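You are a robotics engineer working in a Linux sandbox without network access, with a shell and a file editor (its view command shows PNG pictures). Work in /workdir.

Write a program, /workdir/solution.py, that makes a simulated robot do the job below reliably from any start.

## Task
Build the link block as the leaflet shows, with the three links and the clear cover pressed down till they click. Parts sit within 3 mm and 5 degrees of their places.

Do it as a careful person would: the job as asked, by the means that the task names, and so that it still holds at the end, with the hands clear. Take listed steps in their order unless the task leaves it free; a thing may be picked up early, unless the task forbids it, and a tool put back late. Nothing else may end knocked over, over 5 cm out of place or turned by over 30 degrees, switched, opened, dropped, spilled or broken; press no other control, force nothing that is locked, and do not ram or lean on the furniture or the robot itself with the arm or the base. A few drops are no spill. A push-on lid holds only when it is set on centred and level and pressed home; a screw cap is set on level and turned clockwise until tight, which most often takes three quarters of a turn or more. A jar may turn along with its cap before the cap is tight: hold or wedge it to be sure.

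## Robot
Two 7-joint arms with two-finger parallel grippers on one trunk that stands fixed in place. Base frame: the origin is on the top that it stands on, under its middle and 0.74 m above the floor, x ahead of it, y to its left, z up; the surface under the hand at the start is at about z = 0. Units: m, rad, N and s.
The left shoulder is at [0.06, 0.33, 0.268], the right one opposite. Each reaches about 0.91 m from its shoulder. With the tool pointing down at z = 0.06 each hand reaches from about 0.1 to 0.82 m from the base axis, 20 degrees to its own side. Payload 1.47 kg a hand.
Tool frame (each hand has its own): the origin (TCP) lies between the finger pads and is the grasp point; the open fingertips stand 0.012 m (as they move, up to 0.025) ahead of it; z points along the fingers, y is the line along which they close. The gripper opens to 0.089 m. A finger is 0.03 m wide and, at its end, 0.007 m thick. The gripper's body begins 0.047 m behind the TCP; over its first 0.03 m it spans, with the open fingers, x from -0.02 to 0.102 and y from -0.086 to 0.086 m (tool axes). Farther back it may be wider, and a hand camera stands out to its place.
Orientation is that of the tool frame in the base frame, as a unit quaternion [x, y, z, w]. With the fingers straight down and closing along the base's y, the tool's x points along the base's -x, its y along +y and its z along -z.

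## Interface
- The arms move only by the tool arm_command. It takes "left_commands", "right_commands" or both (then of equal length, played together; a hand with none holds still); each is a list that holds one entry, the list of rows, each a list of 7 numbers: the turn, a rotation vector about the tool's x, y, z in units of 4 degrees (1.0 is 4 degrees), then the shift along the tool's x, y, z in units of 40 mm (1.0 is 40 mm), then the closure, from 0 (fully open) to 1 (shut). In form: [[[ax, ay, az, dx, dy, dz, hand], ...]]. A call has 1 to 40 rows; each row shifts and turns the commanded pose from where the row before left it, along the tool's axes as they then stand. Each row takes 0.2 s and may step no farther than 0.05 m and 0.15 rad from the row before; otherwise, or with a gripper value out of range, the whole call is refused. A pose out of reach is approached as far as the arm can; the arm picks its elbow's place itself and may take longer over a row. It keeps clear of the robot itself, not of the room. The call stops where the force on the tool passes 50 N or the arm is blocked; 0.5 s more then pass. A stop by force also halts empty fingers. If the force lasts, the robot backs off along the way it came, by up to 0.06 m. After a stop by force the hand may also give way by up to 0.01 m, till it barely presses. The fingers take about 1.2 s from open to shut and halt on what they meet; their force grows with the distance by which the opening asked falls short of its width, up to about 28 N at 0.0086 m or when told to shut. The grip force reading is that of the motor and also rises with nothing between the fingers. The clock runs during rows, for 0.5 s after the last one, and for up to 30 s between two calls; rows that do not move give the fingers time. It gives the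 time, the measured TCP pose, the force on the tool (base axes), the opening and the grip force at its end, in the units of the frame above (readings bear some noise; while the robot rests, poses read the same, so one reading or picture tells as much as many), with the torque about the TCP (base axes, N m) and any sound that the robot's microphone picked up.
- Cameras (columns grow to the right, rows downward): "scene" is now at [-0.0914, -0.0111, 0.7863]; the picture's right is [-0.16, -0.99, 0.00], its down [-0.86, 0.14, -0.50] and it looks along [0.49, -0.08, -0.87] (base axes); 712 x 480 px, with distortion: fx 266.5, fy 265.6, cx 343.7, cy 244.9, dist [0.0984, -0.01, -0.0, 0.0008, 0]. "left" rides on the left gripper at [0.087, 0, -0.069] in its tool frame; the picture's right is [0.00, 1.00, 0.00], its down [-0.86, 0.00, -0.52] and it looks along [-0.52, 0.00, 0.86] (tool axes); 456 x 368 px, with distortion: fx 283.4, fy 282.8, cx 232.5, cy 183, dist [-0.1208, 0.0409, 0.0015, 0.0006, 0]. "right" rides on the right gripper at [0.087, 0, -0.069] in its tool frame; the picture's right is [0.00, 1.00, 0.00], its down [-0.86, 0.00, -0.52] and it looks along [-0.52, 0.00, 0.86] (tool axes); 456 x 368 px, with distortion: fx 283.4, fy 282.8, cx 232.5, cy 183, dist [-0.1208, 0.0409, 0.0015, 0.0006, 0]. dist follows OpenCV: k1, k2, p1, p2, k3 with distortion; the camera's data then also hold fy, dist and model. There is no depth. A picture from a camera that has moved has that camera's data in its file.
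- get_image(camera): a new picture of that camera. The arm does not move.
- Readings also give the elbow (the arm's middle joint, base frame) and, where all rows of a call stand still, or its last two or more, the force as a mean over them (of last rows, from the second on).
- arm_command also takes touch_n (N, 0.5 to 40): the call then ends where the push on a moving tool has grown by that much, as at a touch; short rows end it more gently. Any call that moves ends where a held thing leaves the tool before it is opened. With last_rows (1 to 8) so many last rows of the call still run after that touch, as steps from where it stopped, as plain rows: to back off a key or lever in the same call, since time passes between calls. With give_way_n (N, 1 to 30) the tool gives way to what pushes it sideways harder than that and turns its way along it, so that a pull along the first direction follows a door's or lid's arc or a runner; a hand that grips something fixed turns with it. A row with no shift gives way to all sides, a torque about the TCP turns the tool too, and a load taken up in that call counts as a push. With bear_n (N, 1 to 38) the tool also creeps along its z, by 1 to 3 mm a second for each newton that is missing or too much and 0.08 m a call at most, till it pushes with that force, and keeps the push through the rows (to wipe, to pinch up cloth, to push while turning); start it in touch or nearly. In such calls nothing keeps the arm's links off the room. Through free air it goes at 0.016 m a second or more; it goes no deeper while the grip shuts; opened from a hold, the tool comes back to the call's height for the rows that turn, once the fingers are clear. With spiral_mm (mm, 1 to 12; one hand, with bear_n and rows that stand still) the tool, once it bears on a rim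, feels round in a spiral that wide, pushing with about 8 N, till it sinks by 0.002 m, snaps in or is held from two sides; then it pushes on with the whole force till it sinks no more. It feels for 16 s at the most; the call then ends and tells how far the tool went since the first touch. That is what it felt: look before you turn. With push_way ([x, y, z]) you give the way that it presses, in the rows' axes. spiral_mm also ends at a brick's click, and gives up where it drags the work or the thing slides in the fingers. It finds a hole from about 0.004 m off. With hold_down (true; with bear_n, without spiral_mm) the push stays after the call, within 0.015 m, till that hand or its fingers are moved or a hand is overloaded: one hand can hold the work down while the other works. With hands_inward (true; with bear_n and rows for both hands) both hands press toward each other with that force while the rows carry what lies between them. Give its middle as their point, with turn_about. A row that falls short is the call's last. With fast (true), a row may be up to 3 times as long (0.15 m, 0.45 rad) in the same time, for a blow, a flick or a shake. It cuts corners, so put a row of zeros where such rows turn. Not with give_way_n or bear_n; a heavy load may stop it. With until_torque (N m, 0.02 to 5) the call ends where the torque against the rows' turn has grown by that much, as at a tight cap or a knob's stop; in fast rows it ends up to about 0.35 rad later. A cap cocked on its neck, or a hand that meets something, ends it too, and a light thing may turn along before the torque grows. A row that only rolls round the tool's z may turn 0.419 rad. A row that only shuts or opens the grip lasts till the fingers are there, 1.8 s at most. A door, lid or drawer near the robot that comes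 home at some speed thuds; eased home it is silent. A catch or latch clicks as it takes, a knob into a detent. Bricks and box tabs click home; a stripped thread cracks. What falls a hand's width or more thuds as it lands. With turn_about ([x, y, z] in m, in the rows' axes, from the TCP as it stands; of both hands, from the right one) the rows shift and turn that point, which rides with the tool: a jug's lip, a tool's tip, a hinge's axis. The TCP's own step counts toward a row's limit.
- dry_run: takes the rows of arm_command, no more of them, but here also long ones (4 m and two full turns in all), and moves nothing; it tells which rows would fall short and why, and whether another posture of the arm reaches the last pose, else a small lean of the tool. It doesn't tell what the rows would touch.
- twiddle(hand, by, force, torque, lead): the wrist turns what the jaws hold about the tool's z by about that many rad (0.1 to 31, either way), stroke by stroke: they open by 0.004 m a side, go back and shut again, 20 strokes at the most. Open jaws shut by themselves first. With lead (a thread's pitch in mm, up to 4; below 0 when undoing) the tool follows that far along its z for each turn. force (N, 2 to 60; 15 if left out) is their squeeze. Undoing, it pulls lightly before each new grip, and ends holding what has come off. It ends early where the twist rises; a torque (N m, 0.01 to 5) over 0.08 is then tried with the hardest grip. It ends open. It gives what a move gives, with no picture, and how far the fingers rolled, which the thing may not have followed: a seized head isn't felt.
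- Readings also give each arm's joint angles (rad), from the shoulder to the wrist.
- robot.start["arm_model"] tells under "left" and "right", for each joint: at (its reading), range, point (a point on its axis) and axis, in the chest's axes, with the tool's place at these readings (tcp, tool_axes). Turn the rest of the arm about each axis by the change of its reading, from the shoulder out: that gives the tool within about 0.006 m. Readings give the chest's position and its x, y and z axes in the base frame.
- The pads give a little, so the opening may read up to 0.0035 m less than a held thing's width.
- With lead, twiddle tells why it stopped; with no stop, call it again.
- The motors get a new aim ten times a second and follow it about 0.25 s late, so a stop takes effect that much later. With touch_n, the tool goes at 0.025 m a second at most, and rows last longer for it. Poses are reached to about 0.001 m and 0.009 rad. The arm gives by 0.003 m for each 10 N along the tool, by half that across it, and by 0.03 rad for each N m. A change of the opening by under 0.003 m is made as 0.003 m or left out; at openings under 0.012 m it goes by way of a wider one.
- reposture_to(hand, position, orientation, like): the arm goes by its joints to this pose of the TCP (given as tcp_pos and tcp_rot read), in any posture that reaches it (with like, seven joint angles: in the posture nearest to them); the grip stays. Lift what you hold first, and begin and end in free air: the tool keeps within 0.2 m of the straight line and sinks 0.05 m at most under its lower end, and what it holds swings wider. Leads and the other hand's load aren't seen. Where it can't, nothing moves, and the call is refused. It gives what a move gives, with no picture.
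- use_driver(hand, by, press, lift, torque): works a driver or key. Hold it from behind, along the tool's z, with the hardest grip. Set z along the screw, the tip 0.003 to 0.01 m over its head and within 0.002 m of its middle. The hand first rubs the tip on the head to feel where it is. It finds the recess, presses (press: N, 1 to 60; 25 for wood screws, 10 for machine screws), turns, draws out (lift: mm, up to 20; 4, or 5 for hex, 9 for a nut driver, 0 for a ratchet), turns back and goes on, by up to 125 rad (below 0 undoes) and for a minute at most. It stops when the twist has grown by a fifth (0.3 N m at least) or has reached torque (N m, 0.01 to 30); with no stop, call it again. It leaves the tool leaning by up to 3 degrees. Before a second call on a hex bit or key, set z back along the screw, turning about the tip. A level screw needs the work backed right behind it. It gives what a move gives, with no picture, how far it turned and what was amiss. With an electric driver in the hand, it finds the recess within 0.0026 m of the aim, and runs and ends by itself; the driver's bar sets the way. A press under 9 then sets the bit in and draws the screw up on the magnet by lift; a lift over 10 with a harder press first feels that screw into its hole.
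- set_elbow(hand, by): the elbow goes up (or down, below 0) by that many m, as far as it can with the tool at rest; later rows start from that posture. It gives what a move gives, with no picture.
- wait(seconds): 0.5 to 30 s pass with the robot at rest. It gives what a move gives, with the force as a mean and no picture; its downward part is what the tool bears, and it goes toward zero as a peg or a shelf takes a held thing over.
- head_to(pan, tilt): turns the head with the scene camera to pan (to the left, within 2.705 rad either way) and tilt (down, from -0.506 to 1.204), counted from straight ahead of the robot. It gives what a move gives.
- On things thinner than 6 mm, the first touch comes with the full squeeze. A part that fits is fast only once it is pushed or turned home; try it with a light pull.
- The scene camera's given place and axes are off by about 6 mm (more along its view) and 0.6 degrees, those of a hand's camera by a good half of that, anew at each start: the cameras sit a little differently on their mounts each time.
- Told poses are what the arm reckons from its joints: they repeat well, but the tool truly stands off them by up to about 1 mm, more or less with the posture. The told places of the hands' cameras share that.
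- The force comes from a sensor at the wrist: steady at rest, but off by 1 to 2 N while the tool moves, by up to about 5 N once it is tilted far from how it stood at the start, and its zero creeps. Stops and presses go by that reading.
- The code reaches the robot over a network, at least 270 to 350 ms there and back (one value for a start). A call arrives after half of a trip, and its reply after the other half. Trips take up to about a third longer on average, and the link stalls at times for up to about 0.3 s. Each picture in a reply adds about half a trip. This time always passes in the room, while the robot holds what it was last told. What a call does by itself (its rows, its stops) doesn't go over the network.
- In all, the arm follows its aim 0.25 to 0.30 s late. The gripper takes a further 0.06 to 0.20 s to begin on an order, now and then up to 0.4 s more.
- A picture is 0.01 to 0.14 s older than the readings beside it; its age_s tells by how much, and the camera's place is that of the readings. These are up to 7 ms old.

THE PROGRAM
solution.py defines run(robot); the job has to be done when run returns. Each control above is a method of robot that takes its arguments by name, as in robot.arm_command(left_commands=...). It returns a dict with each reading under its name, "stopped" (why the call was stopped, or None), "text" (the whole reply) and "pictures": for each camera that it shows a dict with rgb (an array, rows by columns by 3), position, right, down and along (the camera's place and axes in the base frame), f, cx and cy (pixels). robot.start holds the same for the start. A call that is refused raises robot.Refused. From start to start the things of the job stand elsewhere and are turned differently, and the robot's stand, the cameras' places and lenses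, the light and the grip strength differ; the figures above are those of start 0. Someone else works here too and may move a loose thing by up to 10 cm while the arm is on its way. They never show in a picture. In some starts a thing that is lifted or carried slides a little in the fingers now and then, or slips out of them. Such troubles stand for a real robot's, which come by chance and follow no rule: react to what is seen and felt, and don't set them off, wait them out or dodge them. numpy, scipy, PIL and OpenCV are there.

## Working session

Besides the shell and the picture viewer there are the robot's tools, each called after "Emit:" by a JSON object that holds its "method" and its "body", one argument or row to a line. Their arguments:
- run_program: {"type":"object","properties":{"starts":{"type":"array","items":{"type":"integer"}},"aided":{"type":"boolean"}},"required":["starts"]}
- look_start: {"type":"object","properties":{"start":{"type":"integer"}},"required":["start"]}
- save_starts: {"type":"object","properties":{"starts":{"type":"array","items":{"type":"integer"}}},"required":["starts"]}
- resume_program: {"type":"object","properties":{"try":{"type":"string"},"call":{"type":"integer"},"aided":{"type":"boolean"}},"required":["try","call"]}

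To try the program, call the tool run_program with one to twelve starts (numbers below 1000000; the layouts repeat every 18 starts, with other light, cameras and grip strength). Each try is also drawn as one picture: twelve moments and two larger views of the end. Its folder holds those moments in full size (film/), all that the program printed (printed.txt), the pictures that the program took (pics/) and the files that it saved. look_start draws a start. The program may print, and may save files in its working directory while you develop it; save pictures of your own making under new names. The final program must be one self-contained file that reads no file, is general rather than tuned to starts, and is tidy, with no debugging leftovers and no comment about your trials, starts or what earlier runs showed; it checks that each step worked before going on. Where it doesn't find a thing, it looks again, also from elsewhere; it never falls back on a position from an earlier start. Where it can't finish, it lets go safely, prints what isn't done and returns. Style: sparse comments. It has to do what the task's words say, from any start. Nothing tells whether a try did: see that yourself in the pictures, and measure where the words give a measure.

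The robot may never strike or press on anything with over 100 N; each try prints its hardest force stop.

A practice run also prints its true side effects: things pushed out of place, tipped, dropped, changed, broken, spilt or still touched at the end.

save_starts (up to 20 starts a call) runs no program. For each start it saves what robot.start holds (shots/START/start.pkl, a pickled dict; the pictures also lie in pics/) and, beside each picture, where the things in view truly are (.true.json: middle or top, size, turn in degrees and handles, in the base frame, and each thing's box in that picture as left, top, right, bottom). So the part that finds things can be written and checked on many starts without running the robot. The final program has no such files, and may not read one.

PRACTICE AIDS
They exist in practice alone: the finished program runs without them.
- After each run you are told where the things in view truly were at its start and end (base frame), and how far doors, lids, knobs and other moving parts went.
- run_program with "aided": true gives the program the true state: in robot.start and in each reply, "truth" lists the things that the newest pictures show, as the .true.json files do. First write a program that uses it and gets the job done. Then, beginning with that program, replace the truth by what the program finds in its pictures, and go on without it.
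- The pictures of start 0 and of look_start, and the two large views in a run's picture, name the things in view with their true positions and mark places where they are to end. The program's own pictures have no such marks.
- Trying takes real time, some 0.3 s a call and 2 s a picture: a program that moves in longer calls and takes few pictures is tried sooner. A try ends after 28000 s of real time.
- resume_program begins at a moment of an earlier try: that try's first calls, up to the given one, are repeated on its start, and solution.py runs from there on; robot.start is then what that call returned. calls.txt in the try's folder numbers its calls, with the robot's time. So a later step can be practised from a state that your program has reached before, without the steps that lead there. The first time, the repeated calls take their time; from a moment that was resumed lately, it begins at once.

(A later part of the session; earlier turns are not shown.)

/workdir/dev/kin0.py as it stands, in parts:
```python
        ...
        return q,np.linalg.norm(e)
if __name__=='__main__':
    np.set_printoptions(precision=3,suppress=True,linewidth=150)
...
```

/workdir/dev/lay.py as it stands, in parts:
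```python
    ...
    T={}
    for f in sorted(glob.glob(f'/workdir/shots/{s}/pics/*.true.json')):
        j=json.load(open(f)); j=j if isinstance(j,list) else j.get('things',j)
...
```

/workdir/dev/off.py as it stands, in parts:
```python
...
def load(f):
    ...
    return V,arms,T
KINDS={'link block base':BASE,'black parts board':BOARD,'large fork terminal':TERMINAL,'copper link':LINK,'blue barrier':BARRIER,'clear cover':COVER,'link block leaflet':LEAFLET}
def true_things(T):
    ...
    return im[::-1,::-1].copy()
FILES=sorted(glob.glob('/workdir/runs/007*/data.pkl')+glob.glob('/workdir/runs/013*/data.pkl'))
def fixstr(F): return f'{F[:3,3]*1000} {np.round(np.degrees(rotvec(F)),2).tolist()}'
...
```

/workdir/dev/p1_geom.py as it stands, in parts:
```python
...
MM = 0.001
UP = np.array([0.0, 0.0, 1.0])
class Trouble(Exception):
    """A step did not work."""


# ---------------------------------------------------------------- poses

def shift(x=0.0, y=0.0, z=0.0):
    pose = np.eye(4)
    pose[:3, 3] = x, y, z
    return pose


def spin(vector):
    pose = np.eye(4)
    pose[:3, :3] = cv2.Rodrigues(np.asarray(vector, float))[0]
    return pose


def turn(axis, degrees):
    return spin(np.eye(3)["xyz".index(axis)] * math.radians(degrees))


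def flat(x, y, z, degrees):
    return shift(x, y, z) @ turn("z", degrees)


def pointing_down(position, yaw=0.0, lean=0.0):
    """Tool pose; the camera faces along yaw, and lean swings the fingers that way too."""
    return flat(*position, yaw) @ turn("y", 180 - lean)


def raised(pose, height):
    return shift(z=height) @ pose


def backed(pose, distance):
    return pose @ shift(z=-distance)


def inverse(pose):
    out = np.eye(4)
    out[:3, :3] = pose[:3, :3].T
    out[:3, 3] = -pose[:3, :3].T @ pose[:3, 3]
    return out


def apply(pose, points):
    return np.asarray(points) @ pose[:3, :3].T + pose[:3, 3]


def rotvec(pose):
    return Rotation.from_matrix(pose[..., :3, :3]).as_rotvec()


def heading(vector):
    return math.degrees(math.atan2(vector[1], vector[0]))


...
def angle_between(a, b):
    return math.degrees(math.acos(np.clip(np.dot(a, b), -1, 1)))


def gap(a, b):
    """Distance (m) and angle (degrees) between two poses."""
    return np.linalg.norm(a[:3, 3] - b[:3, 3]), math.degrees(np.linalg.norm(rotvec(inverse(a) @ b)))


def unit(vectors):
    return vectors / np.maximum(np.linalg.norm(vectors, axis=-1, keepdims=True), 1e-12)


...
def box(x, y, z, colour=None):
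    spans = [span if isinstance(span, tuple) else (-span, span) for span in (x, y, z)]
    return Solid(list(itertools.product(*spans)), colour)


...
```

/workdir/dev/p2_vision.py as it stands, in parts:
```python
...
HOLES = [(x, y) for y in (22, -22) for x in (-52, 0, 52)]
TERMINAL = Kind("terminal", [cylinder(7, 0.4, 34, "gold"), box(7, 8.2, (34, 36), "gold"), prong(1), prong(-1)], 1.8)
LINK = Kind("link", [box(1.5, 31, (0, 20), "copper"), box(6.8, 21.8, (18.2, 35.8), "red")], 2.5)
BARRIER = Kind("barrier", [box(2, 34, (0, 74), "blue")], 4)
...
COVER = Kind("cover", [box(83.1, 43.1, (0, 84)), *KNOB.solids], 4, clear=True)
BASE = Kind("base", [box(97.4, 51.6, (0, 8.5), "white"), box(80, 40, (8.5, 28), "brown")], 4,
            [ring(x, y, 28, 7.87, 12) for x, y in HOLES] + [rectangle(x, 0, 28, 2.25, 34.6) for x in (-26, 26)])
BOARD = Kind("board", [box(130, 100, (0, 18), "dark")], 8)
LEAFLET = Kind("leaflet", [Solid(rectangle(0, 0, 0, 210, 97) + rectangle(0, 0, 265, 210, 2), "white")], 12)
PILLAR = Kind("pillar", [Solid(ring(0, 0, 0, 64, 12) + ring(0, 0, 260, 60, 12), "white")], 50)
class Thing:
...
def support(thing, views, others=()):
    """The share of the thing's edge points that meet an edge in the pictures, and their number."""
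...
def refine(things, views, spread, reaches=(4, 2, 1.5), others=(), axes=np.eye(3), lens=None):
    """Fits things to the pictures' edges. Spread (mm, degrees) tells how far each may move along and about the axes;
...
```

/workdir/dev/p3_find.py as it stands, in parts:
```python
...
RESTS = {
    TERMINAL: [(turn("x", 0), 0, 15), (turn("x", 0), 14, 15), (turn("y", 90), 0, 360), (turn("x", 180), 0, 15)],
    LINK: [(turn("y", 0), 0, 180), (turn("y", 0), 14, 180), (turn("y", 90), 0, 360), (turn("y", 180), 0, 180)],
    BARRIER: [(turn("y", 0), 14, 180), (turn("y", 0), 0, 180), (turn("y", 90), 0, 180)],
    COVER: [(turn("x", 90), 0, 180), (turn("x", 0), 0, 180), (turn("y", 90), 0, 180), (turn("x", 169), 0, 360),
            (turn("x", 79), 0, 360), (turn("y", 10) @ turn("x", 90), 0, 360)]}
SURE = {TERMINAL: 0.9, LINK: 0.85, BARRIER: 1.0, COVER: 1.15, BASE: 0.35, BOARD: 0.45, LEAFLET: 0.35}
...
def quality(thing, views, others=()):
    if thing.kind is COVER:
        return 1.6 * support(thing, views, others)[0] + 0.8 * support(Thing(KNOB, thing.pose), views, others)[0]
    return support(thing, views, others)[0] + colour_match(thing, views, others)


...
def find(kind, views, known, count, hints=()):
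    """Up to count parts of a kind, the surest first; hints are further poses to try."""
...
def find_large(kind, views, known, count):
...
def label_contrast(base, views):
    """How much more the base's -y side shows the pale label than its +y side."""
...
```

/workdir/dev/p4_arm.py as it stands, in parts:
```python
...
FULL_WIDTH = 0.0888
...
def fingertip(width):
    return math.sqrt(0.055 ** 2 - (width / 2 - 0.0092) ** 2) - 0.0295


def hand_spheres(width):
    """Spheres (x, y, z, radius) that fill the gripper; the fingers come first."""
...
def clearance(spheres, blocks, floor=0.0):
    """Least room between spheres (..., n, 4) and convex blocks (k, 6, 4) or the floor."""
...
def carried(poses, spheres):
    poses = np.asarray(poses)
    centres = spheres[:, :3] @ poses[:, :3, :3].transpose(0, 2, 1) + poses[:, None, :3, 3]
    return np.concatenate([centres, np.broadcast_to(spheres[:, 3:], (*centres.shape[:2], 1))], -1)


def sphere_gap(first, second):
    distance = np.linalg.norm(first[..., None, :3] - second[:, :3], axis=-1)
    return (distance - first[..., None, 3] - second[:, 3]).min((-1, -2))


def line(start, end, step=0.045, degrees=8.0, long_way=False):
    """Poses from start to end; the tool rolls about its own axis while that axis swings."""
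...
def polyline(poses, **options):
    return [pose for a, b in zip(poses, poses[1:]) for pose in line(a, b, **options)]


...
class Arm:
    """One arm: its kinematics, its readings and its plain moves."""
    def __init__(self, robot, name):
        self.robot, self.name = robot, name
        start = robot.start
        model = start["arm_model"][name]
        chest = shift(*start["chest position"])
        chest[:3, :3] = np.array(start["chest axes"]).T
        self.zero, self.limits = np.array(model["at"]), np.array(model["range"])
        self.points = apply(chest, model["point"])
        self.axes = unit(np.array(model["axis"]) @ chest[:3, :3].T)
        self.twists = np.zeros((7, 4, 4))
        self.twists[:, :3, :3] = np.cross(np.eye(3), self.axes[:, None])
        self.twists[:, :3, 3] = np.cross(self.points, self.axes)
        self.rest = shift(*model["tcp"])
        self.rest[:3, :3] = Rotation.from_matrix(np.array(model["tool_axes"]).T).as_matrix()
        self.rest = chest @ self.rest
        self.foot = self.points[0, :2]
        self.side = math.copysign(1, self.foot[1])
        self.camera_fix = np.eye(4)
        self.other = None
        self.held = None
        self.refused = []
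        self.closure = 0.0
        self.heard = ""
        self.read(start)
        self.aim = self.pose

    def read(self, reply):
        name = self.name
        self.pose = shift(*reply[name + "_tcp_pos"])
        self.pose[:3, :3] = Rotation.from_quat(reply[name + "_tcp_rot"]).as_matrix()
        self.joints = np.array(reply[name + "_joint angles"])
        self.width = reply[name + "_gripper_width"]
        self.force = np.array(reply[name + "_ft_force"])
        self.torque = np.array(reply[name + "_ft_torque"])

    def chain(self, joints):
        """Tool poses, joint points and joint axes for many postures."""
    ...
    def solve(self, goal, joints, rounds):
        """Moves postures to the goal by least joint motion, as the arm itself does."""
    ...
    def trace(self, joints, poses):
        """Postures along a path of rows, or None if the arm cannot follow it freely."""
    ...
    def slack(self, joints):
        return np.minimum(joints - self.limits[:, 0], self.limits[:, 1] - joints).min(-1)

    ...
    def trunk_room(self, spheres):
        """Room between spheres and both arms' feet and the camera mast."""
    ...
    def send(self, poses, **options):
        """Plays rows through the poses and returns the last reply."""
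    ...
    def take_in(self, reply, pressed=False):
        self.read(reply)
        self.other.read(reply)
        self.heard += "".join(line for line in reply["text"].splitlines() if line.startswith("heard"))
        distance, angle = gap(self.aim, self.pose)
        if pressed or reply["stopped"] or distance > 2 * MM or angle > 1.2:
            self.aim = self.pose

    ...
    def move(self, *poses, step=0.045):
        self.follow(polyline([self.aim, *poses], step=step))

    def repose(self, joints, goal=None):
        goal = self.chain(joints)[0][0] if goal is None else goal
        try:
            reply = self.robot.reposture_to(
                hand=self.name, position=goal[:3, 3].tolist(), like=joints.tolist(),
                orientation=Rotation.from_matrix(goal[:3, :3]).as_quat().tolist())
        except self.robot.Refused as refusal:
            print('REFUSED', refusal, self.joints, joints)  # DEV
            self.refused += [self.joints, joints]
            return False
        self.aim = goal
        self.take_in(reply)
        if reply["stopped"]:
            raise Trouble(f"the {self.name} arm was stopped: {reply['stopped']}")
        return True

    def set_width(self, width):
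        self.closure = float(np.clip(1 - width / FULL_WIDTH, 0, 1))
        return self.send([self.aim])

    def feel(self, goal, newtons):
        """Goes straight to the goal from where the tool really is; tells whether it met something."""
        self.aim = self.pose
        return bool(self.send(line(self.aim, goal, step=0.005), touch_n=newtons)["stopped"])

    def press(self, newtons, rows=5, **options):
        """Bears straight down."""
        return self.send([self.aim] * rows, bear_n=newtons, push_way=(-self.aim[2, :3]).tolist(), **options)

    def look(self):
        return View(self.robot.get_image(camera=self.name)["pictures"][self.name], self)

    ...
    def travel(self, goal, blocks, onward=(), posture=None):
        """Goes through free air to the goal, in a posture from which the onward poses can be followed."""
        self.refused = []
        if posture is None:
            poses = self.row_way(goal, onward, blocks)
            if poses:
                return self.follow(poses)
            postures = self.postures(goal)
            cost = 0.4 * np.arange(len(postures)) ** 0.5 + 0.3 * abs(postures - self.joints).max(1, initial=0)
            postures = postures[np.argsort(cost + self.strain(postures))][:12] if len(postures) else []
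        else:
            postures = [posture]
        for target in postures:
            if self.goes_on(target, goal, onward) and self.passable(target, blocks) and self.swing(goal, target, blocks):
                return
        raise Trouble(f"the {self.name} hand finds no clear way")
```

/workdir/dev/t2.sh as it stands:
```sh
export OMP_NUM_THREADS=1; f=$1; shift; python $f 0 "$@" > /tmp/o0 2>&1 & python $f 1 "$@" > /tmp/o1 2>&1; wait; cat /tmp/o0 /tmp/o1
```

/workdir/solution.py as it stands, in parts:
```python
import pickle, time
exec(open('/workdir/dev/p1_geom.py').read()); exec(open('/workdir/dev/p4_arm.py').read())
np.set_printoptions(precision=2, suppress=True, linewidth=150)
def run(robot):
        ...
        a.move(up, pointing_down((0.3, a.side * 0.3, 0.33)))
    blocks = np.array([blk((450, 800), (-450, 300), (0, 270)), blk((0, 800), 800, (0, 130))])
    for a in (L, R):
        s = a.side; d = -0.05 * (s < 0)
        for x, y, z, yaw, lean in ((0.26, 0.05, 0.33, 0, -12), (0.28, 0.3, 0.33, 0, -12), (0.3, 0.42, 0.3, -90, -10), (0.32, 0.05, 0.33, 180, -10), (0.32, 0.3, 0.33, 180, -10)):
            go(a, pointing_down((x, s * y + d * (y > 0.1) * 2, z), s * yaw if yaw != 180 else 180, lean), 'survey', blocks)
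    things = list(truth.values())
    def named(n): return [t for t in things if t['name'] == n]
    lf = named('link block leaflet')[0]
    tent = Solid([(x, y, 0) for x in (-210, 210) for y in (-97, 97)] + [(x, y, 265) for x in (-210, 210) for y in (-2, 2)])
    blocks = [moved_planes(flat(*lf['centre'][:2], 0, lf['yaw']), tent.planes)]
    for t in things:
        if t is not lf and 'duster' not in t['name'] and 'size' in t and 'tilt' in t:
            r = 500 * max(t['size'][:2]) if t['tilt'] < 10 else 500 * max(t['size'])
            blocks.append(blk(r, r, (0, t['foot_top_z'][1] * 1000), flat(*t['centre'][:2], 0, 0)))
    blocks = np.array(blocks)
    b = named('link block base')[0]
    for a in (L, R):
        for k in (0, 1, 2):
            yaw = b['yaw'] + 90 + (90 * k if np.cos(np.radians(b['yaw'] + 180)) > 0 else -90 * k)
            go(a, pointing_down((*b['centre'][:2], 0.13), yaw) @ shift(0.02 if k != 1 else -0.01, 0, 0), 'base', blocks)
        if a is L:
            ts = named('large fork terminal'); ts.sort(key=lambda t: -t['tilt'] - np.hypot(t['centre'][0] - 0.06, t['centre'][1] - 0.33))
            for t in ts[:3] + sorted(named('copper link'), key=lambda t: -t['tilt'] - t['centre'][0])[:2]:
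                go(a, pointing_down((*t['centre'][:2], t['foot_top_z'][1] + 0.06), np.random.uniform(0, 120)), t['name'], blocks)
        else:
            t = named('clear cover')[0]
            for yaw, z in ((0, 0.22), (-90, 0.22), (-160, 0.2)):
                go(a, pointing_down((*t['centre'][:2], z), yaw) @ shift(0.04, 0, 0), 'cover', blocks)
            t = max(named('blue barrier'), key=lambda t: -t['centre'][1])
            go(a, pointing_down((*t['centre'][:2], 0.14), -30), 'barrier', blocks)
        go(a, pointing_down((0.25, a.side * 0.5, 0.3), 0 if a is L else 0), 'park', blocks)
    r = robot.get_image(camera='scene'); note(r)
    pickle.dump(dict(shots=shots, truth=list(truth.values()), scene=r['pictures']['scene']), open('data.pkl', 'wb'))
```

```bash
cd /workdir; python - <<'E'
s=open('dev/p4_arm.py').read()
s=s.replace('''        self.heard += "".join(line for line in reply["text"].splitlines() if line.startswith("heard"))
''','''        self.heard += str(reply.get("heard") or "")
''')
open('dev/p4_arm.py','w').write(s)
E
cat > dev/p5_job.py <<'E'


# ---------------------------------------------------------------- grips

class Grip:
    """The tool's pose in a part's frame: the fingers come along way, close along across, and reach to the point."""

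    def __init__(self, point, way, across, width, lean, offset, cost):
        frame = shift(*np.array(point) * MM)
        frame[:3, :3] = np.array([np.cross(across, way), across, way]).T
        corner = 0.015 if lean < 0 else -0.015
        self.width, self.opening = width * MM, (width + 16) * MM
        self.pose = (frame @ shift(corner * (1 - abs(lean) / 45) + offset * MM) @ turn("y", lean)
                     @ shift(-corner, 0, -fingertip(self.width)))
        self.from_top = way[2] < 0 and abs(lean) <= 30
        self.cost = cost + abs(lean) / 25 + abs(offset) / 12 + 4 * (not self.from_top)


def grips(points, way, across, width, leans=(0, -15, 15, -30, 30), offsets=(0,), cost=0.0):
    """Grips with the camera on either side; those from the side also come from the opposite one."""
    mirrors = [(1, 1, 1)] + [(-1, -1, 1)] * bool(points[0] or points[1] or not way[2])
    return [Grip(np.multiply(points, mirror), np.multiply(way, mirror), side * np.array(across), width, lean, offset, cost)
            for mirror in mirrors for side in (1, -1) for lean in leans for offset in offsets]


X, Y, Z = np.eye(3)
GRIPS = {
    TERMINAL: (grips((0, 0, 34.5), -Z, Y, 16.4, offsets=(0, -8, 8))
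               + grips((0, 0, 37.5), -Z, X, 12, offsets=(0, -8, 8), cost=0.5)
               + grips((5, 0, 9), X, Y, 14) + grips((0, 5, 9), Y, X, 14)
               + grips((0, 0, 18), Z, X, 14) + grips((0, 0, 18), Z, Y, 14)),
    LINK: (grips((0, 0, 20), -Z, X, 14) + grips((5, 0, 10), X, Y, 62)
           + grips((5, 0, 37), X, Y, 44, cost=1) + grips((0, 0, 14), Z, X, 3)),
    BARRIER: grips((0, 0, 64), -Z, X, 4) + grips((1, 0, 30), X, Y, 68),
    COVER: (grips((0, 0, 92), -Z, X, 27.2, (0,)) + grips((0, 0, 92), -Z, Y, 27.2, (0,))
            + grips((0, 0, 88), -Z, X, 27.2, (-45, 45, -55, 55)) + grips((0, 0, 88), -Z, Y, 27.2, (-45, 45, -55, 55))
            + grips((82, 0, 26), Z, X, 2.5, (-45, 45, -35, 35, -55, 55), cost=2))}

STEPS = ([(TERMINAL, flat(x * MM, y * MM, 0.012, 90)) for x, y in HOLES]
         + [(LINK, shift(x * MM, 0, 0.048)) for x in (-52, 0, 52)]
         + [(BARRIER, shift(x * MM, 0, 0.012)) for x in (-26, 26)] + [(COVER, shift(0, 0, 0.0085))])
RIM = {TERMINAL: 0.016, LINK: 0.014, BARRIER: 0.016, COVER: 0.0195}
STATIONS = ((0.26, 0.05, 0.33, 0, -12), (0.28, 0.3, 0.33, 0, -12), (0.3, 0.42, 0.3, -90, -10),
            (0.32, 0.05, 0.33, 180, -10), (0.32, 0.3, 0.33, 180, -10))
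STANDOFF = 0.06


def cheapest(options, extra):
    """The (cost, item) that costs least once the slowly computed extra is added."""
    best = math.inf, None
    for cost, item in sorted(options, key=lambda option: option[0]):
        if cost >= best[0]:
            break
        best = min(best, (cost + extra(*item), item), key=lambda option: option[0])
    return best


def tightness(arm, poses, width, blocks):
    """A cost for how narrowly the hand passes along the poses; infinite if it does not."""
    if poses[0][2, 2] > -0.4:
        return math.inf
    spheres = carried([poses[0], *polyline(poses, step=0.015)], hand_spheres(width))
    if clearance(spheres, blocks).min() < 0.0005 or arm.trunk_room(spheres).min() < 0:
        return math.inf
    return max(0.0, 1.5 - clearance(spheres, blocks, -1.0).min() / 0.005)


def pinched(grip, part, tool, kind):
    """The part's pose in the tool's frame once the pads have centred it and laid it flat between them."""
    error = inverse(grip.pose) @ inverse(part) @ tool
    twist = rotvec(error) * (1 if kind is COVER else Y)
    return inverse(grip.pose @ shift(*error[:3, 3] * (1, 0, 1)) @ spin(twist))


# ---------------------------------------------------------------- the job

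class Job:
    def __init__(self, robot):
        self.arms = left, right = Arm(robot, "left"), Arm(robot, "right")
        left.other, right.other = right, left
        self.pillars = [Thing(PILLAR, shift(*arm.foot)) for arm in self.arms]
        self.furniture, self.loose, self.fitted = [], [], []
        self.base = None
        self.surveys = 0
        self.failures = {}

    def things(self, but=None):
        fitted = [Thing(kind, self.base.pose @ seat) for kind, seat in self.fitted]
        things = [*self.pillars, *self.furniture, self.base, *fitted, *self.loose]
        return [thing for thing in things if thing and thing is not but]

    def blocks(self, but=None):
        if not self.base:
            return np.array([box((450, 800), (-450, 300), (0, 270)).planes, box((0, 800), 800, (0, 130)).planes])
        return np.array([thing.block for thing in self.things(but) if thing.kind is not PILLAR])

    def holder(self):
        return next((arm for arm in self.arms if arm.held), None)

    # Getting about

    def visit(self, arm, poses):
        """Goes to the first of the poses that can be reached; tells whether there was one."""
        for pose in poses:
            try:
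                arm.travel(pose, self.blocks())
                return True
            except NoWay:
                pass
        return False

    def park(self, arm):
        place = (0.27, arm.side * 0.52, 0.31)
        if np.linalg.norm(arm.pose[:3, 3] - place) > 0.03:
            yaws = heading(arm.pose[:3, 0]), 0, arm.side * 90, 180
            self.visit(arm, [pointing_down(place, yaw) for yaw in yaws])

    def withdraw(self, arm):
        """Takes the hand straight up out of the clutter."""
        arm.aim = arm.pose
        for height in (0.17, 0.12):
            goal = raised(arm.pose, max(0.03, height - arm.pose[2, 3]))
            if arm.pose[2, 3] < 0.2 and arm.trace(arm.joints, line(arm.pose, goal)) is not None:
                arm.send(line(arm.pose, goal))
                return

    def look_around(self, arm, point, height, first_yaw, count=3):
        views = []
        way = 90 if math.cos(math.radians(first_yaw + 90)) > 0 else -90
        for index in range(4):
            pose = pointing_down((*point[:2], height), first_yaw + way * index) @ shift(-0.01 if index % 2 else 0.02)
            if len(views) < count and self.visit(arm, [pose, raised(pose, 0.05)]):
                views.append(arm.look())
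        return views

    # Seeing

    def survey(self):
        """Looks over the whole table with both hands and finds everything that is not yet fitted."""
        views = []
        dx, dy, dyaw = ((0, 0, 0), (-0.02, 0.06, 35), (0.01, -0.06, -35))[self.surveys % 3]
        self.surveys += 1
        for arm in self.arms:
            self.park(arm.other)
            for x, y, z, yaw, lean in STATIONS:
                y += dy + 0.1 * (arm.side < 0 and y > 0.1)
                if self.visit(arm, [pointing_down((x + dx, arm.side * y, z), arm.side * (yaw + dyaw), lean)]):
                    views.append(arm.look())
        self.find_base(views)
        self.loose = []
        for kind in RESTS:
            seats = [seat for other, seat in STEPS[len(self.fitted):] if other is kind]
            count = len(seats) - any(arm.held.kind is kind for arm in self.arms if arm.held)
            if count > 0:
                hints = [self.base.pose @ seats[0]] if kind is STEPS[len(self.fitted)][0] else []
                known = [thing for thing in self.things() if thing.kind is not COVER]
                self.loose += find(kind, views, known, count, hints)
        note('survey', [(t.kind.name[0], round(t.score, 2), (t.middle * 1000).round().tolist(), round(angle_between(t.pose[:3, 2], UP))) for t in self.loose])  # DEV

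    def find_base(self, views):
        leaflet = find_large(LEAFLET, views, self.pillars, 1)
        boards = find_large(BOARD, views, self.pillars + leaflet, 2)
        bases = find_large(BASE, views, self.pillars + leaflet, 1)
        note('large', [(t.kind.name, round(float(t.score), 2)) for t in leaflet + boards + bases])  # DEV
        if not leaflet or not bases:
            raise Trouble("the leaflet or the base is not to be seen")
        base, before = bases[0], self.base
        if before and base.pose[:3, 0] @ before.pose[:3, 0] < 0:
            base.pose = base.pose @ turn("z", 180)
        self.base, self.furniture = base, leaflet + boards
        if not all(arm.calibrated for arm in self.arms):
            self.calibrate(views)
        refine([base, *boards], views, (5, 5, 0, 0, 0, 2), (6, 3, 2, 1.5), self.things())

    def calibrate(self, views):
        """Finds from the base how each hand's camera sits on its mount, and which side bears the label."""
        close = []
        things = [self.base] + [thing for thing in self.furniture if thing.kind is BOARD]
        others = [thing for thing in self.things() if thing not in things]
        freedom = dict(spread=(10, 10, 0, 0, 0, 3), others=others, lens=(4, 4, 8, 0.5, 0.5, 0.5))
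        for arm in self.arms[::-1]:
            own = [view for view in views if view.arm is arm]
            refine(things, own, reaches=(10, 6, 3), **freedom)
            self.park(arm.other)
            near = self.look_around(arm, self.base.middle, 0.13, heading(self.base.pose[:3, 1]))
            refine(things, own + near, reaches=(6, 3, 2, 1.5), **freedom)
            note('calibrated', arm.name, fixstr(arm.camera_fix), len(near), near and support(self.base, near))  # DEV
            if len(near) < 2 or support(self.base, near)[0] < 0.45:
                raise Trouble("the base does not show clearly")
            close += near
        contrast = label_contrast(self.base, close + views)
        note('label', contrast)  # DEV
        if contrast < 0:
            self.base.pose = self.base.pose @ turn("z", 180)
        for arm in self.arms:
            arm.calibrated = True

    def check_base(self, arm, view):
        others = self.things() + ([Thing(arm.held.kind, arm.pose @ arm.held.pose)] if arm.held else [])
        others.remove(self.base)
        base = Thing(BASE, self.base.pose)
        refine([base], [view], (4, 4, 0, 0, 0, 2), (7, 4, 2, 1.5), others)
        note('  base', delta(self.base.pose, base.pose), np.round(support(base, [view], others), 2))  # DEV
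        if support(base, [view], others)[0] < 0.4:
            raise Trouble("the base is not where it was")
        self.base.pose = base.pose

    def check_part(self, part, views):
        others = self.things(part)
        again = Thing(part.kind, part.pose)
        spread = (3, 3, 2, 2, 2, 4) if len(views) > 2 else (3, 3, 0, 0, 0, 8)
        refine([again], views, spread, (7, 4, 2, 1.5), others)
        note('  part', delta(part.pose, again.pose), round(quality(again, views, others), 2))  # DEV
        if quality(again, views, others) < 0.85 * SURE[part.kind]:
            raise Trouble(f"the {part.kind.name} is not where it was")
        part.pose = again.pose

    def check_hold(self, arm, view):
        """Measures how the part sits between the fingers."""
        if arm.width < arm.grip.width - 0.0024:
            arm.held = None
            raise Trouble("the part has left the fingers")
        part = Thing(arm.held.kind, arm.pose @ arm.held.pose)
        spread = (1, 0, 1, 1, 2, 1) if part.kind is COVER else (1, 0, 1, 0, 2, 0)
        refine([part], [view], spread, (4, 2, 1.5), axes=arm.pose[:3, :3])
        note('  hold', delta(arm.pose @ arm.held.pose, part.pose, arm.pose), np.round(support(part, [view]), 2), round(quality(part, [view]), 2))  # DEV

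    # Choosing

    def seat_way(self, arm, grip, kind, seat):
        """The cost of bringing a part so gripped to its seat, and the better way round to do it."""
        if not grip.from_top:
            return math.inf, None
        blocks, options = self.blocks(), []
        for angle in (0, 180):
            place = seat @ turn("z", angle)
            tool = self.base.pose @ place @ grip.pose
            path = [raised(tool, self.hover(place)), tool]
            twist = 0.002 * gap(arm.pose, tool)[1]
            options.append((twist + tightness(arm, path, grip.width + 0.003, blocks), (path, place)))
        cost, choice = cheapest(options, lambda path, place: arm.effort(path, blocks, grip.width))
        return cost, choice and choice[1]

    def hover(self, seat):
        """How far over its seat a part hangs clear of all that is fitted."""
        tops = [place[2, 3] + kind.high[2] for kind, place in self.fitted]
        return max([0.05, *tops]) + 0.016 - seat[2, 3]

    def choose(self, kind, seat):
        options, onward = [], {}
        for part in self.loose:
            blocks = self.blocks(part)
            for arm, grip in itertools.product(self.arms, GRIPS[kind] if part.kind is kind else []):
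                tool = part.pose @ grip.pose
                path = [backed(tool, STANDOFF), tool]
                cost = (grip.cost + tightness(arm, path, grip.opening, blocks) + 2 * self.failures.get((arm, grip), 0)
                        + 2 * max(0.0, -arm.side * tool[1, 3]) + 0.5 * np.linalg.norm(tool[:2, 3] - arm.foot))
                options.append((cost, (arm, part, grip, path, blocks)))

        def extra(arm, part, grip, path, blocks):
            cost = arm.effort(path + [raised(path[-1], 0.045)], blocks, grip.opening)
            if cost < math.inf and (arm, grip) not in onward:
                onward[arm, grip] = min(4.0, self.seat_way(arm, grip, kind, seat)[0]) * grip.from_top
                if kind is COVER and not grip.from_top and not self.resting_way(arm, Thing(kind, inverse(grip.pose)), grip):
                    onward[arm, grip] = math.inf
            return cost + onward.get((arm, grip), 0)

        cost, choice = cheapest(options, extra)
        if not choice:
            raise Trouble(f"no {kind.name} is seen that can be taken")
        note('choose', kind.name, choice[0].name, 'cost %.2f' % cost, 'grip', GRIPS[kind].index(choice[2]), (choice[1].middle * 1000).round())  # DEV
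        return choice[:3]

    # Handling

    def take(self, arm, part, grip):
        self.park(arm.other)
        self.failures[arm, grip] = self.failures.get((arm, grip), 0) + 1
        views = self.look_around(arm, part.middle, 0.2, 0) if part.kind is COVER else []
        if views:
            self.check_part(part, views)
        tool = part.pose @ grip.pose
        arm.set_width(grip.opening)
        arm.travel(backed(tool, STANDOFF), self.blocks(), [tool, raised(tool, 0.045)])
        self.check_part(part, views + [arm.look()])
        self.close_on(arm, part, grip)
        self.loose.remove(part)
        arm.move(raised(arm.aim, 0.045))
        self.check_hold(arm, arm.look())
        self.failures[arm, grip] -= 1

    def close_on(self, arm, part, grip):
        tool = part.pose @ grip.pose
        arm.move(backed(tool, 0.035))
        if arm.feel(tool, 7):
            arm.move(backed(arm.aim, 0.04))
            raise Trouble(f"a finger met something beside the {part.kind.name}")
        arm.set_width(0.0)
        note('  grip', 'w %.1f' % (arm.width * 1000), delta(tool, arm.pose, tool), arm.force)  # DEV
        if not -0.0018 < arm.width - grip.width < 0.0022:
            arm.set_width(grip.opening)
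            arm.move(backed(arm.aim, 0.04))
            raise Trouble(f"the fingers did not close right on the {part.kind.name}")
        arm.held, arm.grip, arm.misses = Thing(part.kind, pinched(grip, part.pose, arm.pose, part.kind)), grip, 0

    def let_go(self, arm, room):
        """Opens the fingers and returns the part that they held."""
        part = Thing(arm.held.kind, arm.pose @ arm.held.pose)
        arm.held = None
        arm.set_width(min(arm.grip.width + room, FULL_WIDTH))
        return part

    def hand_over(self, giver, seat):
        """Passes the part to the other hand, which takes it from its top; tells whether there was a way."""
        taker, kind = giver.other, giver.held.kind
        hand = np.vstack([hand_spheres(giver.width), hand_spheres(giver.width + 0.012)])
        options = []
        for grip in GRIPS[kind]:
            relative = giver.held.pose @ grip.pose
            spheres = carried([relative, backed(relative, 0.03)], hand_spheres(grip.opening))
            if grip.from_top and grip.cost < 1 and sphere_gap(spheres, hand).min() > 0.004:
                cost = grip.cost + self.seat_way(taker, grip, kind, seat)[0]
                options += [(cost + extra, (grip, meeting)) for extra, meeting in meetings(giver, relative)]
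        blocks = self.blocks()

        def effort(grip, meeting):
            tool = meeting @ giver.held.pose @ grip.pose
            cost = giver.effort([meeting, backed(meeting, STANDOFF)], blocks, giver.width)
            return cost if cost == math.inf else cost + taker.effort([backed(tool, STANDOFF), tool], blocks, grip.opening)

        for _ in range(6):
            cost, choice = cheapest(options, effort)
            if not choice:
                break
            options = [option for option in options if option[1] is not choice]
            grip, meeting = choice
            note('meeting', 'cost %.2f' % cost, 'grip', GRIPS[kind].index(grip), meeting[:3, 3] * 1000, meeting[:3, 2].round(2).tolist())  # DEV
            try:
                giver.travel(meeting, blocks, [backed(meeting, STANDOFF)])
                self.check_hold(giver, giver.look())
                part = Thing(kind, giver.pose @ giver.held.pose)
                tool = part.pose @ grip.pose
                taker.set_width(grip.opening)
                taker.travel(backed(tool, STANDOFF), blocks, [tool])
            except NoWay:
                self.park(taker)
                continue
            view = taker.look()
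            before = part.pose  # DEV
            refine([part], [view], (1.5, 1.5, 1.5, 1, 1, 1), (7, 4, 2, 1.5))
            note('  offered', delta(before, part.pose, tool), np.round(support(part, [view]), 2))  # DEV
            self.close_on(taker, part, grip)
            self.let_go(giver, 0.012)
            giver.move(backed(giver.aim, STANDOFF))
            self.check_hold(taker, taker.look())
            return True
        return False

    def resting_way(self, arm, held, grip):
        """A tool pose that stands the part on a free spot, upright if it can be."""
        kind, blocks = held.kind, self.blocks()
        spots = [(*board.pose[:2, 3], 0.018) for board in self.furniture if board.kind is BOARD and kind is COVER]
        spots += [(x, y, 0.0) for x in np.arange(0.22, 0.46, 0.055) for y in np.arange(-0.45, 0.46, 0.05)]
        tilts = [turn("x", 0), turn("x", 90), turn("x", -90)] if kind is COVER else [
            turn("x", 0), turn("y", 90), turn("y", -90), turn("x", 90), turn("x", -90), turn("x", 180)]
        for tilt in tilts:
            rest = tilt @ shift(*-kind.middle)
            rest = raised(rest, -apply(rest, kind.corners)[:, 2].min())
            if (rest @ inverse(held.pose))[2, 2] > -0.5:
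                continue
            options = []
            for spot, yaw in itertools.product(spots, range(0, 360, 45)):
                pose = flat(*spot, yaw) @ rest
                if clearance(carried([raised(pose, 0.016)], kind.filling), blocks)[0] > 0.0135:
                    tool = pose @ inverse(held.pose)
                    cost = 3 * abs(spot[1] - 0.6 * arm.foot[1]) + 3 * abs(spot[0] - 0.32) + (kind is COVER and not spot[2])
                    options.append((cost, ([raised(tool, 0.04), tool, backed(tool, STANDOFF)],)))

            def effort(path):
                cost = tightness(arm, path, grip.opening, blocks)
                return cost if cost == math.inf else cost + arm.effort(path, blocks, grip.opening)

            choice = cheapest(options, effort)[1]
            if choice:
                return choice[0][1]
        return None

    def set_down(self, arm):
        self.park(arm.other)
        tool = self.resting_way(arm, arm.held, arm.grip)
        if tool is None:
            raise Trouble(f"there is no free spot for the {arm.held.kind.name}")
        note('set down', arm.name, tool[:3, 3] * 1000, tool[:3, 2].round(2).tolist())  # DEV
        arm.travel(raised(tool, 0.04), self.blocks(), [tool, backed(tool, STANDOFF)])
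        self.check_hold(arm, arm.look())
        arm.feel(raised(tool, -0.006), 5)
        note('  touch %.1f' % (1000 * (arm.pose[2, 3] - tool[2, 3])))  # DEV
        part = self.let_go(arm, 0.016)
        part.pose = tool @ inverse(arm.pose) @ part.pose
        self.loose.append(part)
        arm.move(backed(arm.aim, STANDOFF))

    def insert(self, arm, seat):
        """Brings the held part to its seat and presses it home."""
        kind = arm.held.kind
        self.park(arm.other)

        def height():
            return (arm.pose @ arm.held.pose)[2, 3] - seat[2, 3]

        def tool(over):
            return raised(self.base.pose @ seat @ inverse(arm.held.pose), over)

        hover = self.hover(seat)
        arm.travel(tool(hover), self.blocks(), [tool(0)])
        view = arm.look()
        self.check_hold(arm, view)
        self.check_base(arm, view)
        arm.misses += 1
        arm.heard = ""
        arm.move(tool(hover - 0.008))
        met = arm.feel(tool(RIM[kind] + 0.004), 6)
        note('  above', met, delta(tool(RIM[kind] + 0.004), arm.pose))  # DEV
        if not met:
            arm.feel(tool(-0.004), 10)
        note('  touch %.1f' % (1000 * height()), delta(tool(0), arm.pose), arm.force)  # DEV
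        if abs(height() - RIM[kind]) < 0.005:
            reply = arm.press(10, 1, spiral_mm=4)
            note('  spiral %.1f' % (1000 * height()), delta(tool(0), arm.pose), tail(reply))  # DEV
        if height() < RIM[kind] - 0.005 and (kind in (LINK, COVER) or height() > 0.002):
            for newtons in (22, 26, 30) if kind in (LINK, COVER) else (15,):
                if "snap" not in arm.heard:
                    arm.press(newtons, 6)
                    note('  press %.1f' % (1000 * height()), arm.force, arm.heard)  # DEV
        if height() > 0.005:
            arm.move(raised(arm.pose, hover - height()))
            return False
        clicked = "snap" in arm.heard
        part = self.let_go(arm, 0.016 if kind is COVER else 0.008)
        arm.move(raised(arm.pose, 0.05))
        view = arm.look()
        self.check_base(arm, view)
        part.pose = self.base.pose @ seat
        refine([part], [view], (0, 3, 0, 0, 0, 0) if kind is LINK else (0, 0, 3, 0, 0, 6), (5, 3, 1.5), self.things(), self.base.pose[:3, :3])
        note('  seated', delta(self.base.pose @ seat, part.pose, self.base.pose), round(quality(part, [view], self.things()), 2), clicked)  # DEV
        self.fitted.append((kind, seat))
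        return True

    def fit(self, kind, seat):
        """Gets one part of a kind into the seat, whatever state things are in."""
        doubt, troubles = not self.fitted, 0
        for _ in range(24):
            try:
                if doubt:
                    self.survey()
                    doubt = False
                arm = self.holder()
                place = self.seat_way(arm, arm.grip, kind, seat)[1] if arm and arm.misses < 3 else None
                if not arm:
                    self.take(*self.choose(kind, seat))
                elif place is not None:
                    if self.insert(arm, place):
                        return True
                elif kind is COVER or arm.misses or not self.hand_over(arm, seat):
                    self.set_down(arm)
            except Trouble as trouble:
                print(f"{kind.name}: {trouble}")
                note('TROUBLE', trouble)  # DEV
                troubles, doubt = troubles + 1, True
                for arm in self.arms:
                    if arm.held and arm.width < arm.grip.width - 0.0024:
                        arm.held = None
                    self.withdraw(arm)
                if troubles > 7:
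                    break
        return False

    def run(self):
        for arm in self.arms:
            arm.move(raised(arm.aim, max(0.01, 0.33 - arm.aim[2, 3])), pointing_down((0.3, arm.side * 0.3, 0.33)))
        for kind, seat in STEPS:
            if not self.fit(kind, seat):
                break
        for arm in self.arms:
            self.park(arm)
        missing = [kind.name for kind, _ in STEPS[len(self.fitted):]]
        print("Not fitted: " + ", ".join(missing) if missing else "The link block is built.")


def meetings(giver, relative):
    """Poses of the giver's tool in mid air, with costs, such that the other tool comes from its own side."""
    along = unit(Z - relative[:3, 2])
    up = -(Z + relative[:3, 2])
    up = unit(up if np.linalg.norm(up) > 0.1 else np.cross(Y, along))
    frame = np.eye(4)
    frame[:3, :3] = np.array([along, np.cross(up, along), up]).T
    return [(abs(yaw) / 60 + abs(roll) / 90 + 10 * (0.36 - x),
             flat(x, 0, 0.3, yaw - 90 * giver.side) @ turn("x", roll) @ inverse(frame))
            for x in (0.36, 0.3) for yaw in (0, -30, 30, -60, 60) for roll in (0, -30, 30, -60, 60, -90, 90)]


def run(robot):
    robot = Logged(robot)  # DEV
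    Job(robot).run()
E
python - <<'E'
s=open('/workdir/dev/p1_geom.py').read()
s=s.replace('''    """A step did not work."""
''','''    """A step did not work."""


class NoWay(Trouble):
    """The arm has no clear way to a pose."""
''')
open('/workdir/dev/p1_geom.py','w').write(s)
s=open('/workdir/dev/p4_arm.py').read()
s=s.replace('raise Trouble(f"the {self.name} hand finds no clear way")','raise NoWay(f"the {self.name} hand finds no clear way")')
s=s.replace('''        self.held = None
''','''        self.calibrated = False
        self.held = self.grip = None
        self.misses = 0
''',1)
s=s.replace("print('REFUSED', refusal, self.joints, joints)  # DEV","note('REFUSED', self.joints.round(2).tolist(), joints.round(2).tolist())  # DEV")
open('/workdir/dev/p4_arm.py','w').write(s)
E
cat > dev/p0_dev.py <<'E'


import pickle, re, time, sys
np.set_printoptions(precision=1, suppress=True, linewidth=250)
_NOTES = None
_STATE = dict(n=0, t=0.0)
def note(*a):
    global _NOTES
    if _NOTES is None: _NOTES = open('notes.txt', 'w')
    print('%d/%.0f' % (_STATE['n'], _STATE['t']), *[round(float(x), 2) if isinstance(x, np.floating) else x for x in a], file=_NOTES, flush=True)
def fixstr(F): return f'{F[:3,3]*1000} {np.round(np.degrees(rotvec(F)),2).tolist()}'
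def delta(a, b, axes=np.eye(4)):
    R = axes[:3, :3]
    d = (b[:3, 3] - a[:3, 3]) @ R * 1000; r = np.degrees(rotvec(b @ inverse(a))) @ R
    return '(%.1f %.1f %.1f|%.1f %.1f %.1f)' % (*d, *r)
def tail(r): return ' | '.join(l for l in r['text'].split('\n') if l and not re.match(r'(left_|right_|chest|head|time_s|left joints|right joints)', l))[:300]
class Logged:
    def __init__(self, robot):
        self._r, self.start, self.Refused = robot, robot.start, robot.Refused
        self._f = open('log.txt', 'w'); self._p = open('replies.pkl', 'wb'); self._h = 'left'
        pickle.dump(('start', {}, dict(robot.start)), self._p)
    def __getattr__(self, name):
        def call(**kw):
            short = {k: (f'{len(v[0])} rows sum {np.round(np.sum(v[0], 0)[:6], 2).tolist()} c={v[0][-1][6]:.2f}' if k.endswith('commands') else np.round(v, 2).tolist() if isinstance(v, list) else v) for k, v in kw.items()}
            _STATE['n'] += 1
            try: r = getattr(self._r, name)(**kw)
            except self.Refused as e:
                print(_STATE['n'], name, short, 'REFUSED', e, file=self._f, flush=True); pickle.dump((name, kw, str(e)), self._p); self._p.flush(); raise
            pickle.dump((name, kw, dict(r)), self._p); self._p.flush()
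            _STATE['t'] = r.get('time_s', _STATE['t'])
            h = self._h = kw.get('hand') or ('left' if 'left_commands' in kw else 'right' if 'right_commands' in kw else self._h)
            st = f"t={r['time_s']:.1f} {np.array(r[h + '_tcp_pos']) * 1000} q{np.round(r[h + '_joint angles'], 2).tolist()} w={r[h + '_gripper_width'] * 1000:.1f} F{np.array(r[h + '_ft_force'])}" if 'left_tcp_pos' in r else ''
            print(_STATE['n'], name, short, st, tail(r) if name != 'get_image' else '', file=self._f, flush=True)
            return r
        return call
E
cat > dev/build.sh <<'E'
# usage: sh dev/build.sh [final]
cd /workdir/dev
if [ "$1" = final ]; then cat p1_geom.py p2_vision.py p3_find.py p4_arm.py p5_job.py | grep -v '# DEV' > ../solution.py
else cat p1_geom.py p0_dev.py p2_vision.py p3_find.py p4_arm.py p5_job.py > ../solution.py; fi
python -m py_compile ../solution.py && wc -l ../solution.py
E
sh dev/build.sh; python -c "
exec(open('/workdir/solution.py').read()); print({k.name:len(v) for k,v in GRIPS.items()})"
```

```text
1523 ../solution.py
{'terminal': 120, 'link': 60, 'barrier': 30, 'cover': 44}
```

```bash
cd /workdir; cat > dev/fake.py <<'E'
import os,sys,json,glob,time,pickle
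os.makedirs('/workdir/tmp/fake',exist_ok=True); os.chdir('/workdir/tmp/fake')
exec(compile(open('/workdir/solution.py').read(),'/workdir/solution.py','exec'))
KINDS={'link block base':BASE,'black parts board':BOARD,'large fork terminal':TERMINAL,'copper link':LINK,'blue barrier':BARRIER,'clear cover':COVER,'link block leaflet':LEAFLET}
def layout(s):
    if os.path.exists('/workdir/dev/layouts.pkl'): return pickle.load(open('/workdir/dev/layouts.pkl','rb'))[s]
def make():
    out={}
    for s in range(18):
        T=[]
        for f in sorted(glob.glob(f'/workdir/shots/{s}/pics/*.true.json')):
            j=json.load(open(f)); T+=j if isinstance(j,list) else j.get('things',j)
        for f in glob.glob('/workdir/runs/007*/data.pkl')+glob.glob('/workdir/runs/013*/data.pkl'):
            if int(f.split('start')[1].split('/')[0])%18==s: T+=pickle.load(open(f,'rb'))['truth']
        U=[]
        for t in T:
            if 'centre' in t and not any(t['name']==u['name'] and np.linalg.norm(np.subtract(t['centre'],u['centre']))<0.005 for u in U): U.append(t)
        out[s]=U
    pickle.dump(out,open('/workdir/dev/layouts.pkl','wb'))
def things_of(s,rng=None):
    out=[]
    for t in layout(s):
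        k=KINDS[t['name']]; tilt=t.get('tilt',0); yaw=t['yaw']
        if rng is not None and k in (TERMINAL,) : yaw=rng.uniform(0,360)
        R=np.eye(4) if tilt<10 else turn('y',tilt) if k is LINK else turn('x',tilt)
        out.append(Thing(k,flat(*t['centre'],yaw)@R@shift(*-k.middle)))
    return out
class Fake:
    class Refused(Exception): pass
    def __init__(s,n):
        s.start=pickle.load(open(f'/workdir/shots/{n}/start.pkl','rb')); s.t=0; s.grip=0
        s.A={h:Arm(s,h) for h in('left','right')}; s.swings=0; s.bad=[]
        for a in s.A.values(): a.pose=a.aim=a.chain(a.joints)[0][0]
        s.start.update(s.reply())
    def reply(s):
        r=dict(stopped=None,text='',time_s=s.t)
        for h,a in s.A.items():
            P=a.chain(a.joints)[0][0]
            r.update({h+'_tcp_pos':P[:3,3].tolist(),h+'_tcp_rot':Rotation.from_matrix(P[:3,:3]).as_quat().tolist(),h+'_joint angles':a.joints.tolist(),h+'_gripper_width':a.width,h+'_ft_force':[0,0,0],h+'_ft_torque':[0,0,0]})
        return r
    def arm_command(s,left_commands=None,right_commands=None,**kw):
        a=s.A['left' if left_commands else 'right']
        for row in (left_commands or right_commands)[0]:
            assert np.linalg.norm(row[3:6])*0.04<=0.05 and np.radians(np.linalg.norm(row[:3])*4)<=0.15
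            a.aim=a.aim@shift(*np.array(row[3:6])*0.04)@spin(np.radians(np.array(row[:3])*4))
            j,ok=a.solve(a.aim,a.joints,8); a.joints=j[0]
            if not ok[0] or a.slack(a.joints)<0: s.bad.append((_STATE['n'],a.name,a.joints.round(2).tolist()))
            a.width=s.grip if row[6]==1 else FULL_WIDTH*(1-row[6]); s.t+=0.2
        s.t+=0.9
        r=s.reply()
        if 'bear_n' in kw: r['heard']='snap'
        return r
    def reposture_to(s,hand,position,orientation,like):
        a=s.A[hand]; a.aim=shift(*position); a.aim[:3,:3]=Rotation.from_quat(orientation).as_matrix()
        s.t+=2+abs(a.joints-like).max(); a.joints=a.solve(a.aim,like,8)[0][0]; s.swings+=1
        return s.reply()
class FakeJob(Job):
    def survey(s):
        if s.base: return
        s.base=[t for t in s.T if t.kind is BASE][0]; s.furniture=[t for t in s.T if t.kind in(BOARD,LEAFLET)]; s.loose=[t for t in s.T if t.kind in RESTS]
        for arm in s.arms[::-1]:
            s.park(arm.other); n=len(s.look_around(arm,s.base.middle,0.13,heading(s.base.pose[:3,1])))
            if n<3: print('   few base views',arm.name,n)
    def check_part(s,*a): pass
    check_base=check_hold=check_part
    def close_on(s,arm,part,grip):
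        s.fake.grip=grip.width; s.used.append(f'{part.kind.name[0]}{arm.name[0].upper()}{GRIPS[part.kind].index(grip)}'); Job.close_on(s,arm,part,grip)
    def fit(s,kind,seat):
        if not any(t.kind is kind for t in s.loose) and s.base: s.fitted.append((kind,seat)); s.used.append('-'); return True
        return Job.fit(s,kind,seat)
Arm.look=lambda s:1
def refine(*a,**k): pass
def support(*a,**k): return (1,1)
def quality(*a,**k): return 1
def go(n,seed=None):
    global _NOTES
    _NOTES=open(f'notes{n}.txt','w'); _STATE['n']=0
    f=Fake(n); j=FakeJob(Logged(f)); j.fake=f; j.T=things_of(n,None if seed is None else np.random.default_rng(seed+n)); j.used=[]
    t=time.time(); j.run()
    print(n,'cpu %.0f sim %.0f swings %d'%(time.time()-t,f.t,f.swings),' '.join(j.used),f.bad[:2],flush=True)
if __name__=='__main__':
    if not os.path.exists('/workdir/dev/layouts.pkl'): make()
    ns=eval(sys.argv[2]) if len(sys.argv)>2 else range(18)
    for n in list(ns)[int(sys.argv[1])::2]: go(n,int(sys.argv[3]) if len(sys.argv)>3 else None)
E
python dev/fake.py 0 "[12]" 2>&1 | tail -20; cat tmp/fake/notes12.txt | grep -vE "^\S+   " | head -40
```

```text
The link block is built.
12 cpu 4 sim 366 swings 15 tL0 tL15 tL0 tL0 tL15 tL3 lL5 lL0 lL0 bR7 bR7 cR0 []
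10/43 choose terminal left cost 0.17 grip 0 [389. 216.  25.]
23/71 choose terminal left cost 0.51 grip 15 [317. 341.  25.]
35/92 choose terminal left cost 0.57 grip 0 [166. 234.  25.]
49/120 choose terminal left cost 0.58 grip 0 [212. 275.  29.]
64/150 choose terminal left cost 0.59 grip 15 [172. 194.  25.]
78/178 choose terminal left cost 0.75 grip 3 [266. 275.  29.]
90/202 choose link left cost 0.87 grip 5 [336. 275.  22.]
103/225 choose link left cost 0.85 grip 0 [336. 201.  22.]
116/251 choose link left cost 0.87 grip 0 [336. 126.  22.]
129/271 choose barrier right cost 1.69 grip 7 [ 255. -329.   41.]
142/304 choose barrier right cost 1.66 grip 7 [ 245. -418.   41.]
154/326 choose cover right cost 0.18 grip 0 [ 355. -387.   71.]
```

```bash
cd /workdir; sh dev/t2.sh dev/fake.py 2>&1 | grep -v "is built" | cut -c1-220
```

```text
Traceback (most recent call last):
  File "/workdir/dev/fake.py", line 84, in <module>
    for n in list(ns)[int(sys.argv[1])::2]: go(n,int(sys.argv[3]) if len(sys.argv)>3 else None)
                                            ~~^^^^^^^^^^^^^^^^^^^^^^^^^^^^^^^^^^^^^^^^^^^^^^^^^
  File "/workdir/dev/fake.py", line 78, in go
    f=Fake(n); j=FakeJob(Logged(f)); j.fake=f; j.T=things_of(n,None if seed is None else np.random.default_rng(seed+n)); j.used=[]
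                                                   ~~~~~~~~~^^^^^^^^^^^^^^^^^^^^^^^^^^^^^^^^^^^^^^^^^^^^^^^^^^^^^^^^^^^
  File "/workdir/dev/fake.py", line 23, in things_of
    k=KINDS[t['name']]; tilt=t.get('tilt',0); yaw=t['yaw']
      ~~~~~^^^^^^^^^^^
KeyError: 'duster'
Traceback (most recent call last):
  File "/workdir/dev/fake.py", line 84, in <module>
    for n in list(ns)[int(sys.argv[1])::2]: go(n,int(sys.argv[3]) if len(sys.argv)>3 else None)
                                            ~~^^^^^^^^^^^^^^^^^^^^^^^^^^^^^^^^^^^^^^^^^^^^^^^^^
  File "/workdir/dev/fake.py", line 78, in go
    f=Fake(n); j=FakeJob(Logged(f)); j.fake=f; j.T=things_of(n,None if seed is None else np.random.default_rng(seed+n)); j.used=[]
                                                   ~~~~~~~~~^^^^^^^^^^^^^^^^^^^^^^^^^^^^^^^^^^^^^^^^^^^^^^^^^^^^^^^^^^^
  File "/workdir/dev/fake.py", line 23, in things_of
    k=KINDS[t['name']]; tilt=t.get('tilt',0); yaw=t['yaw']
      ~~~~~^^^^^^^^^^^
KeyError: 'duster'
```

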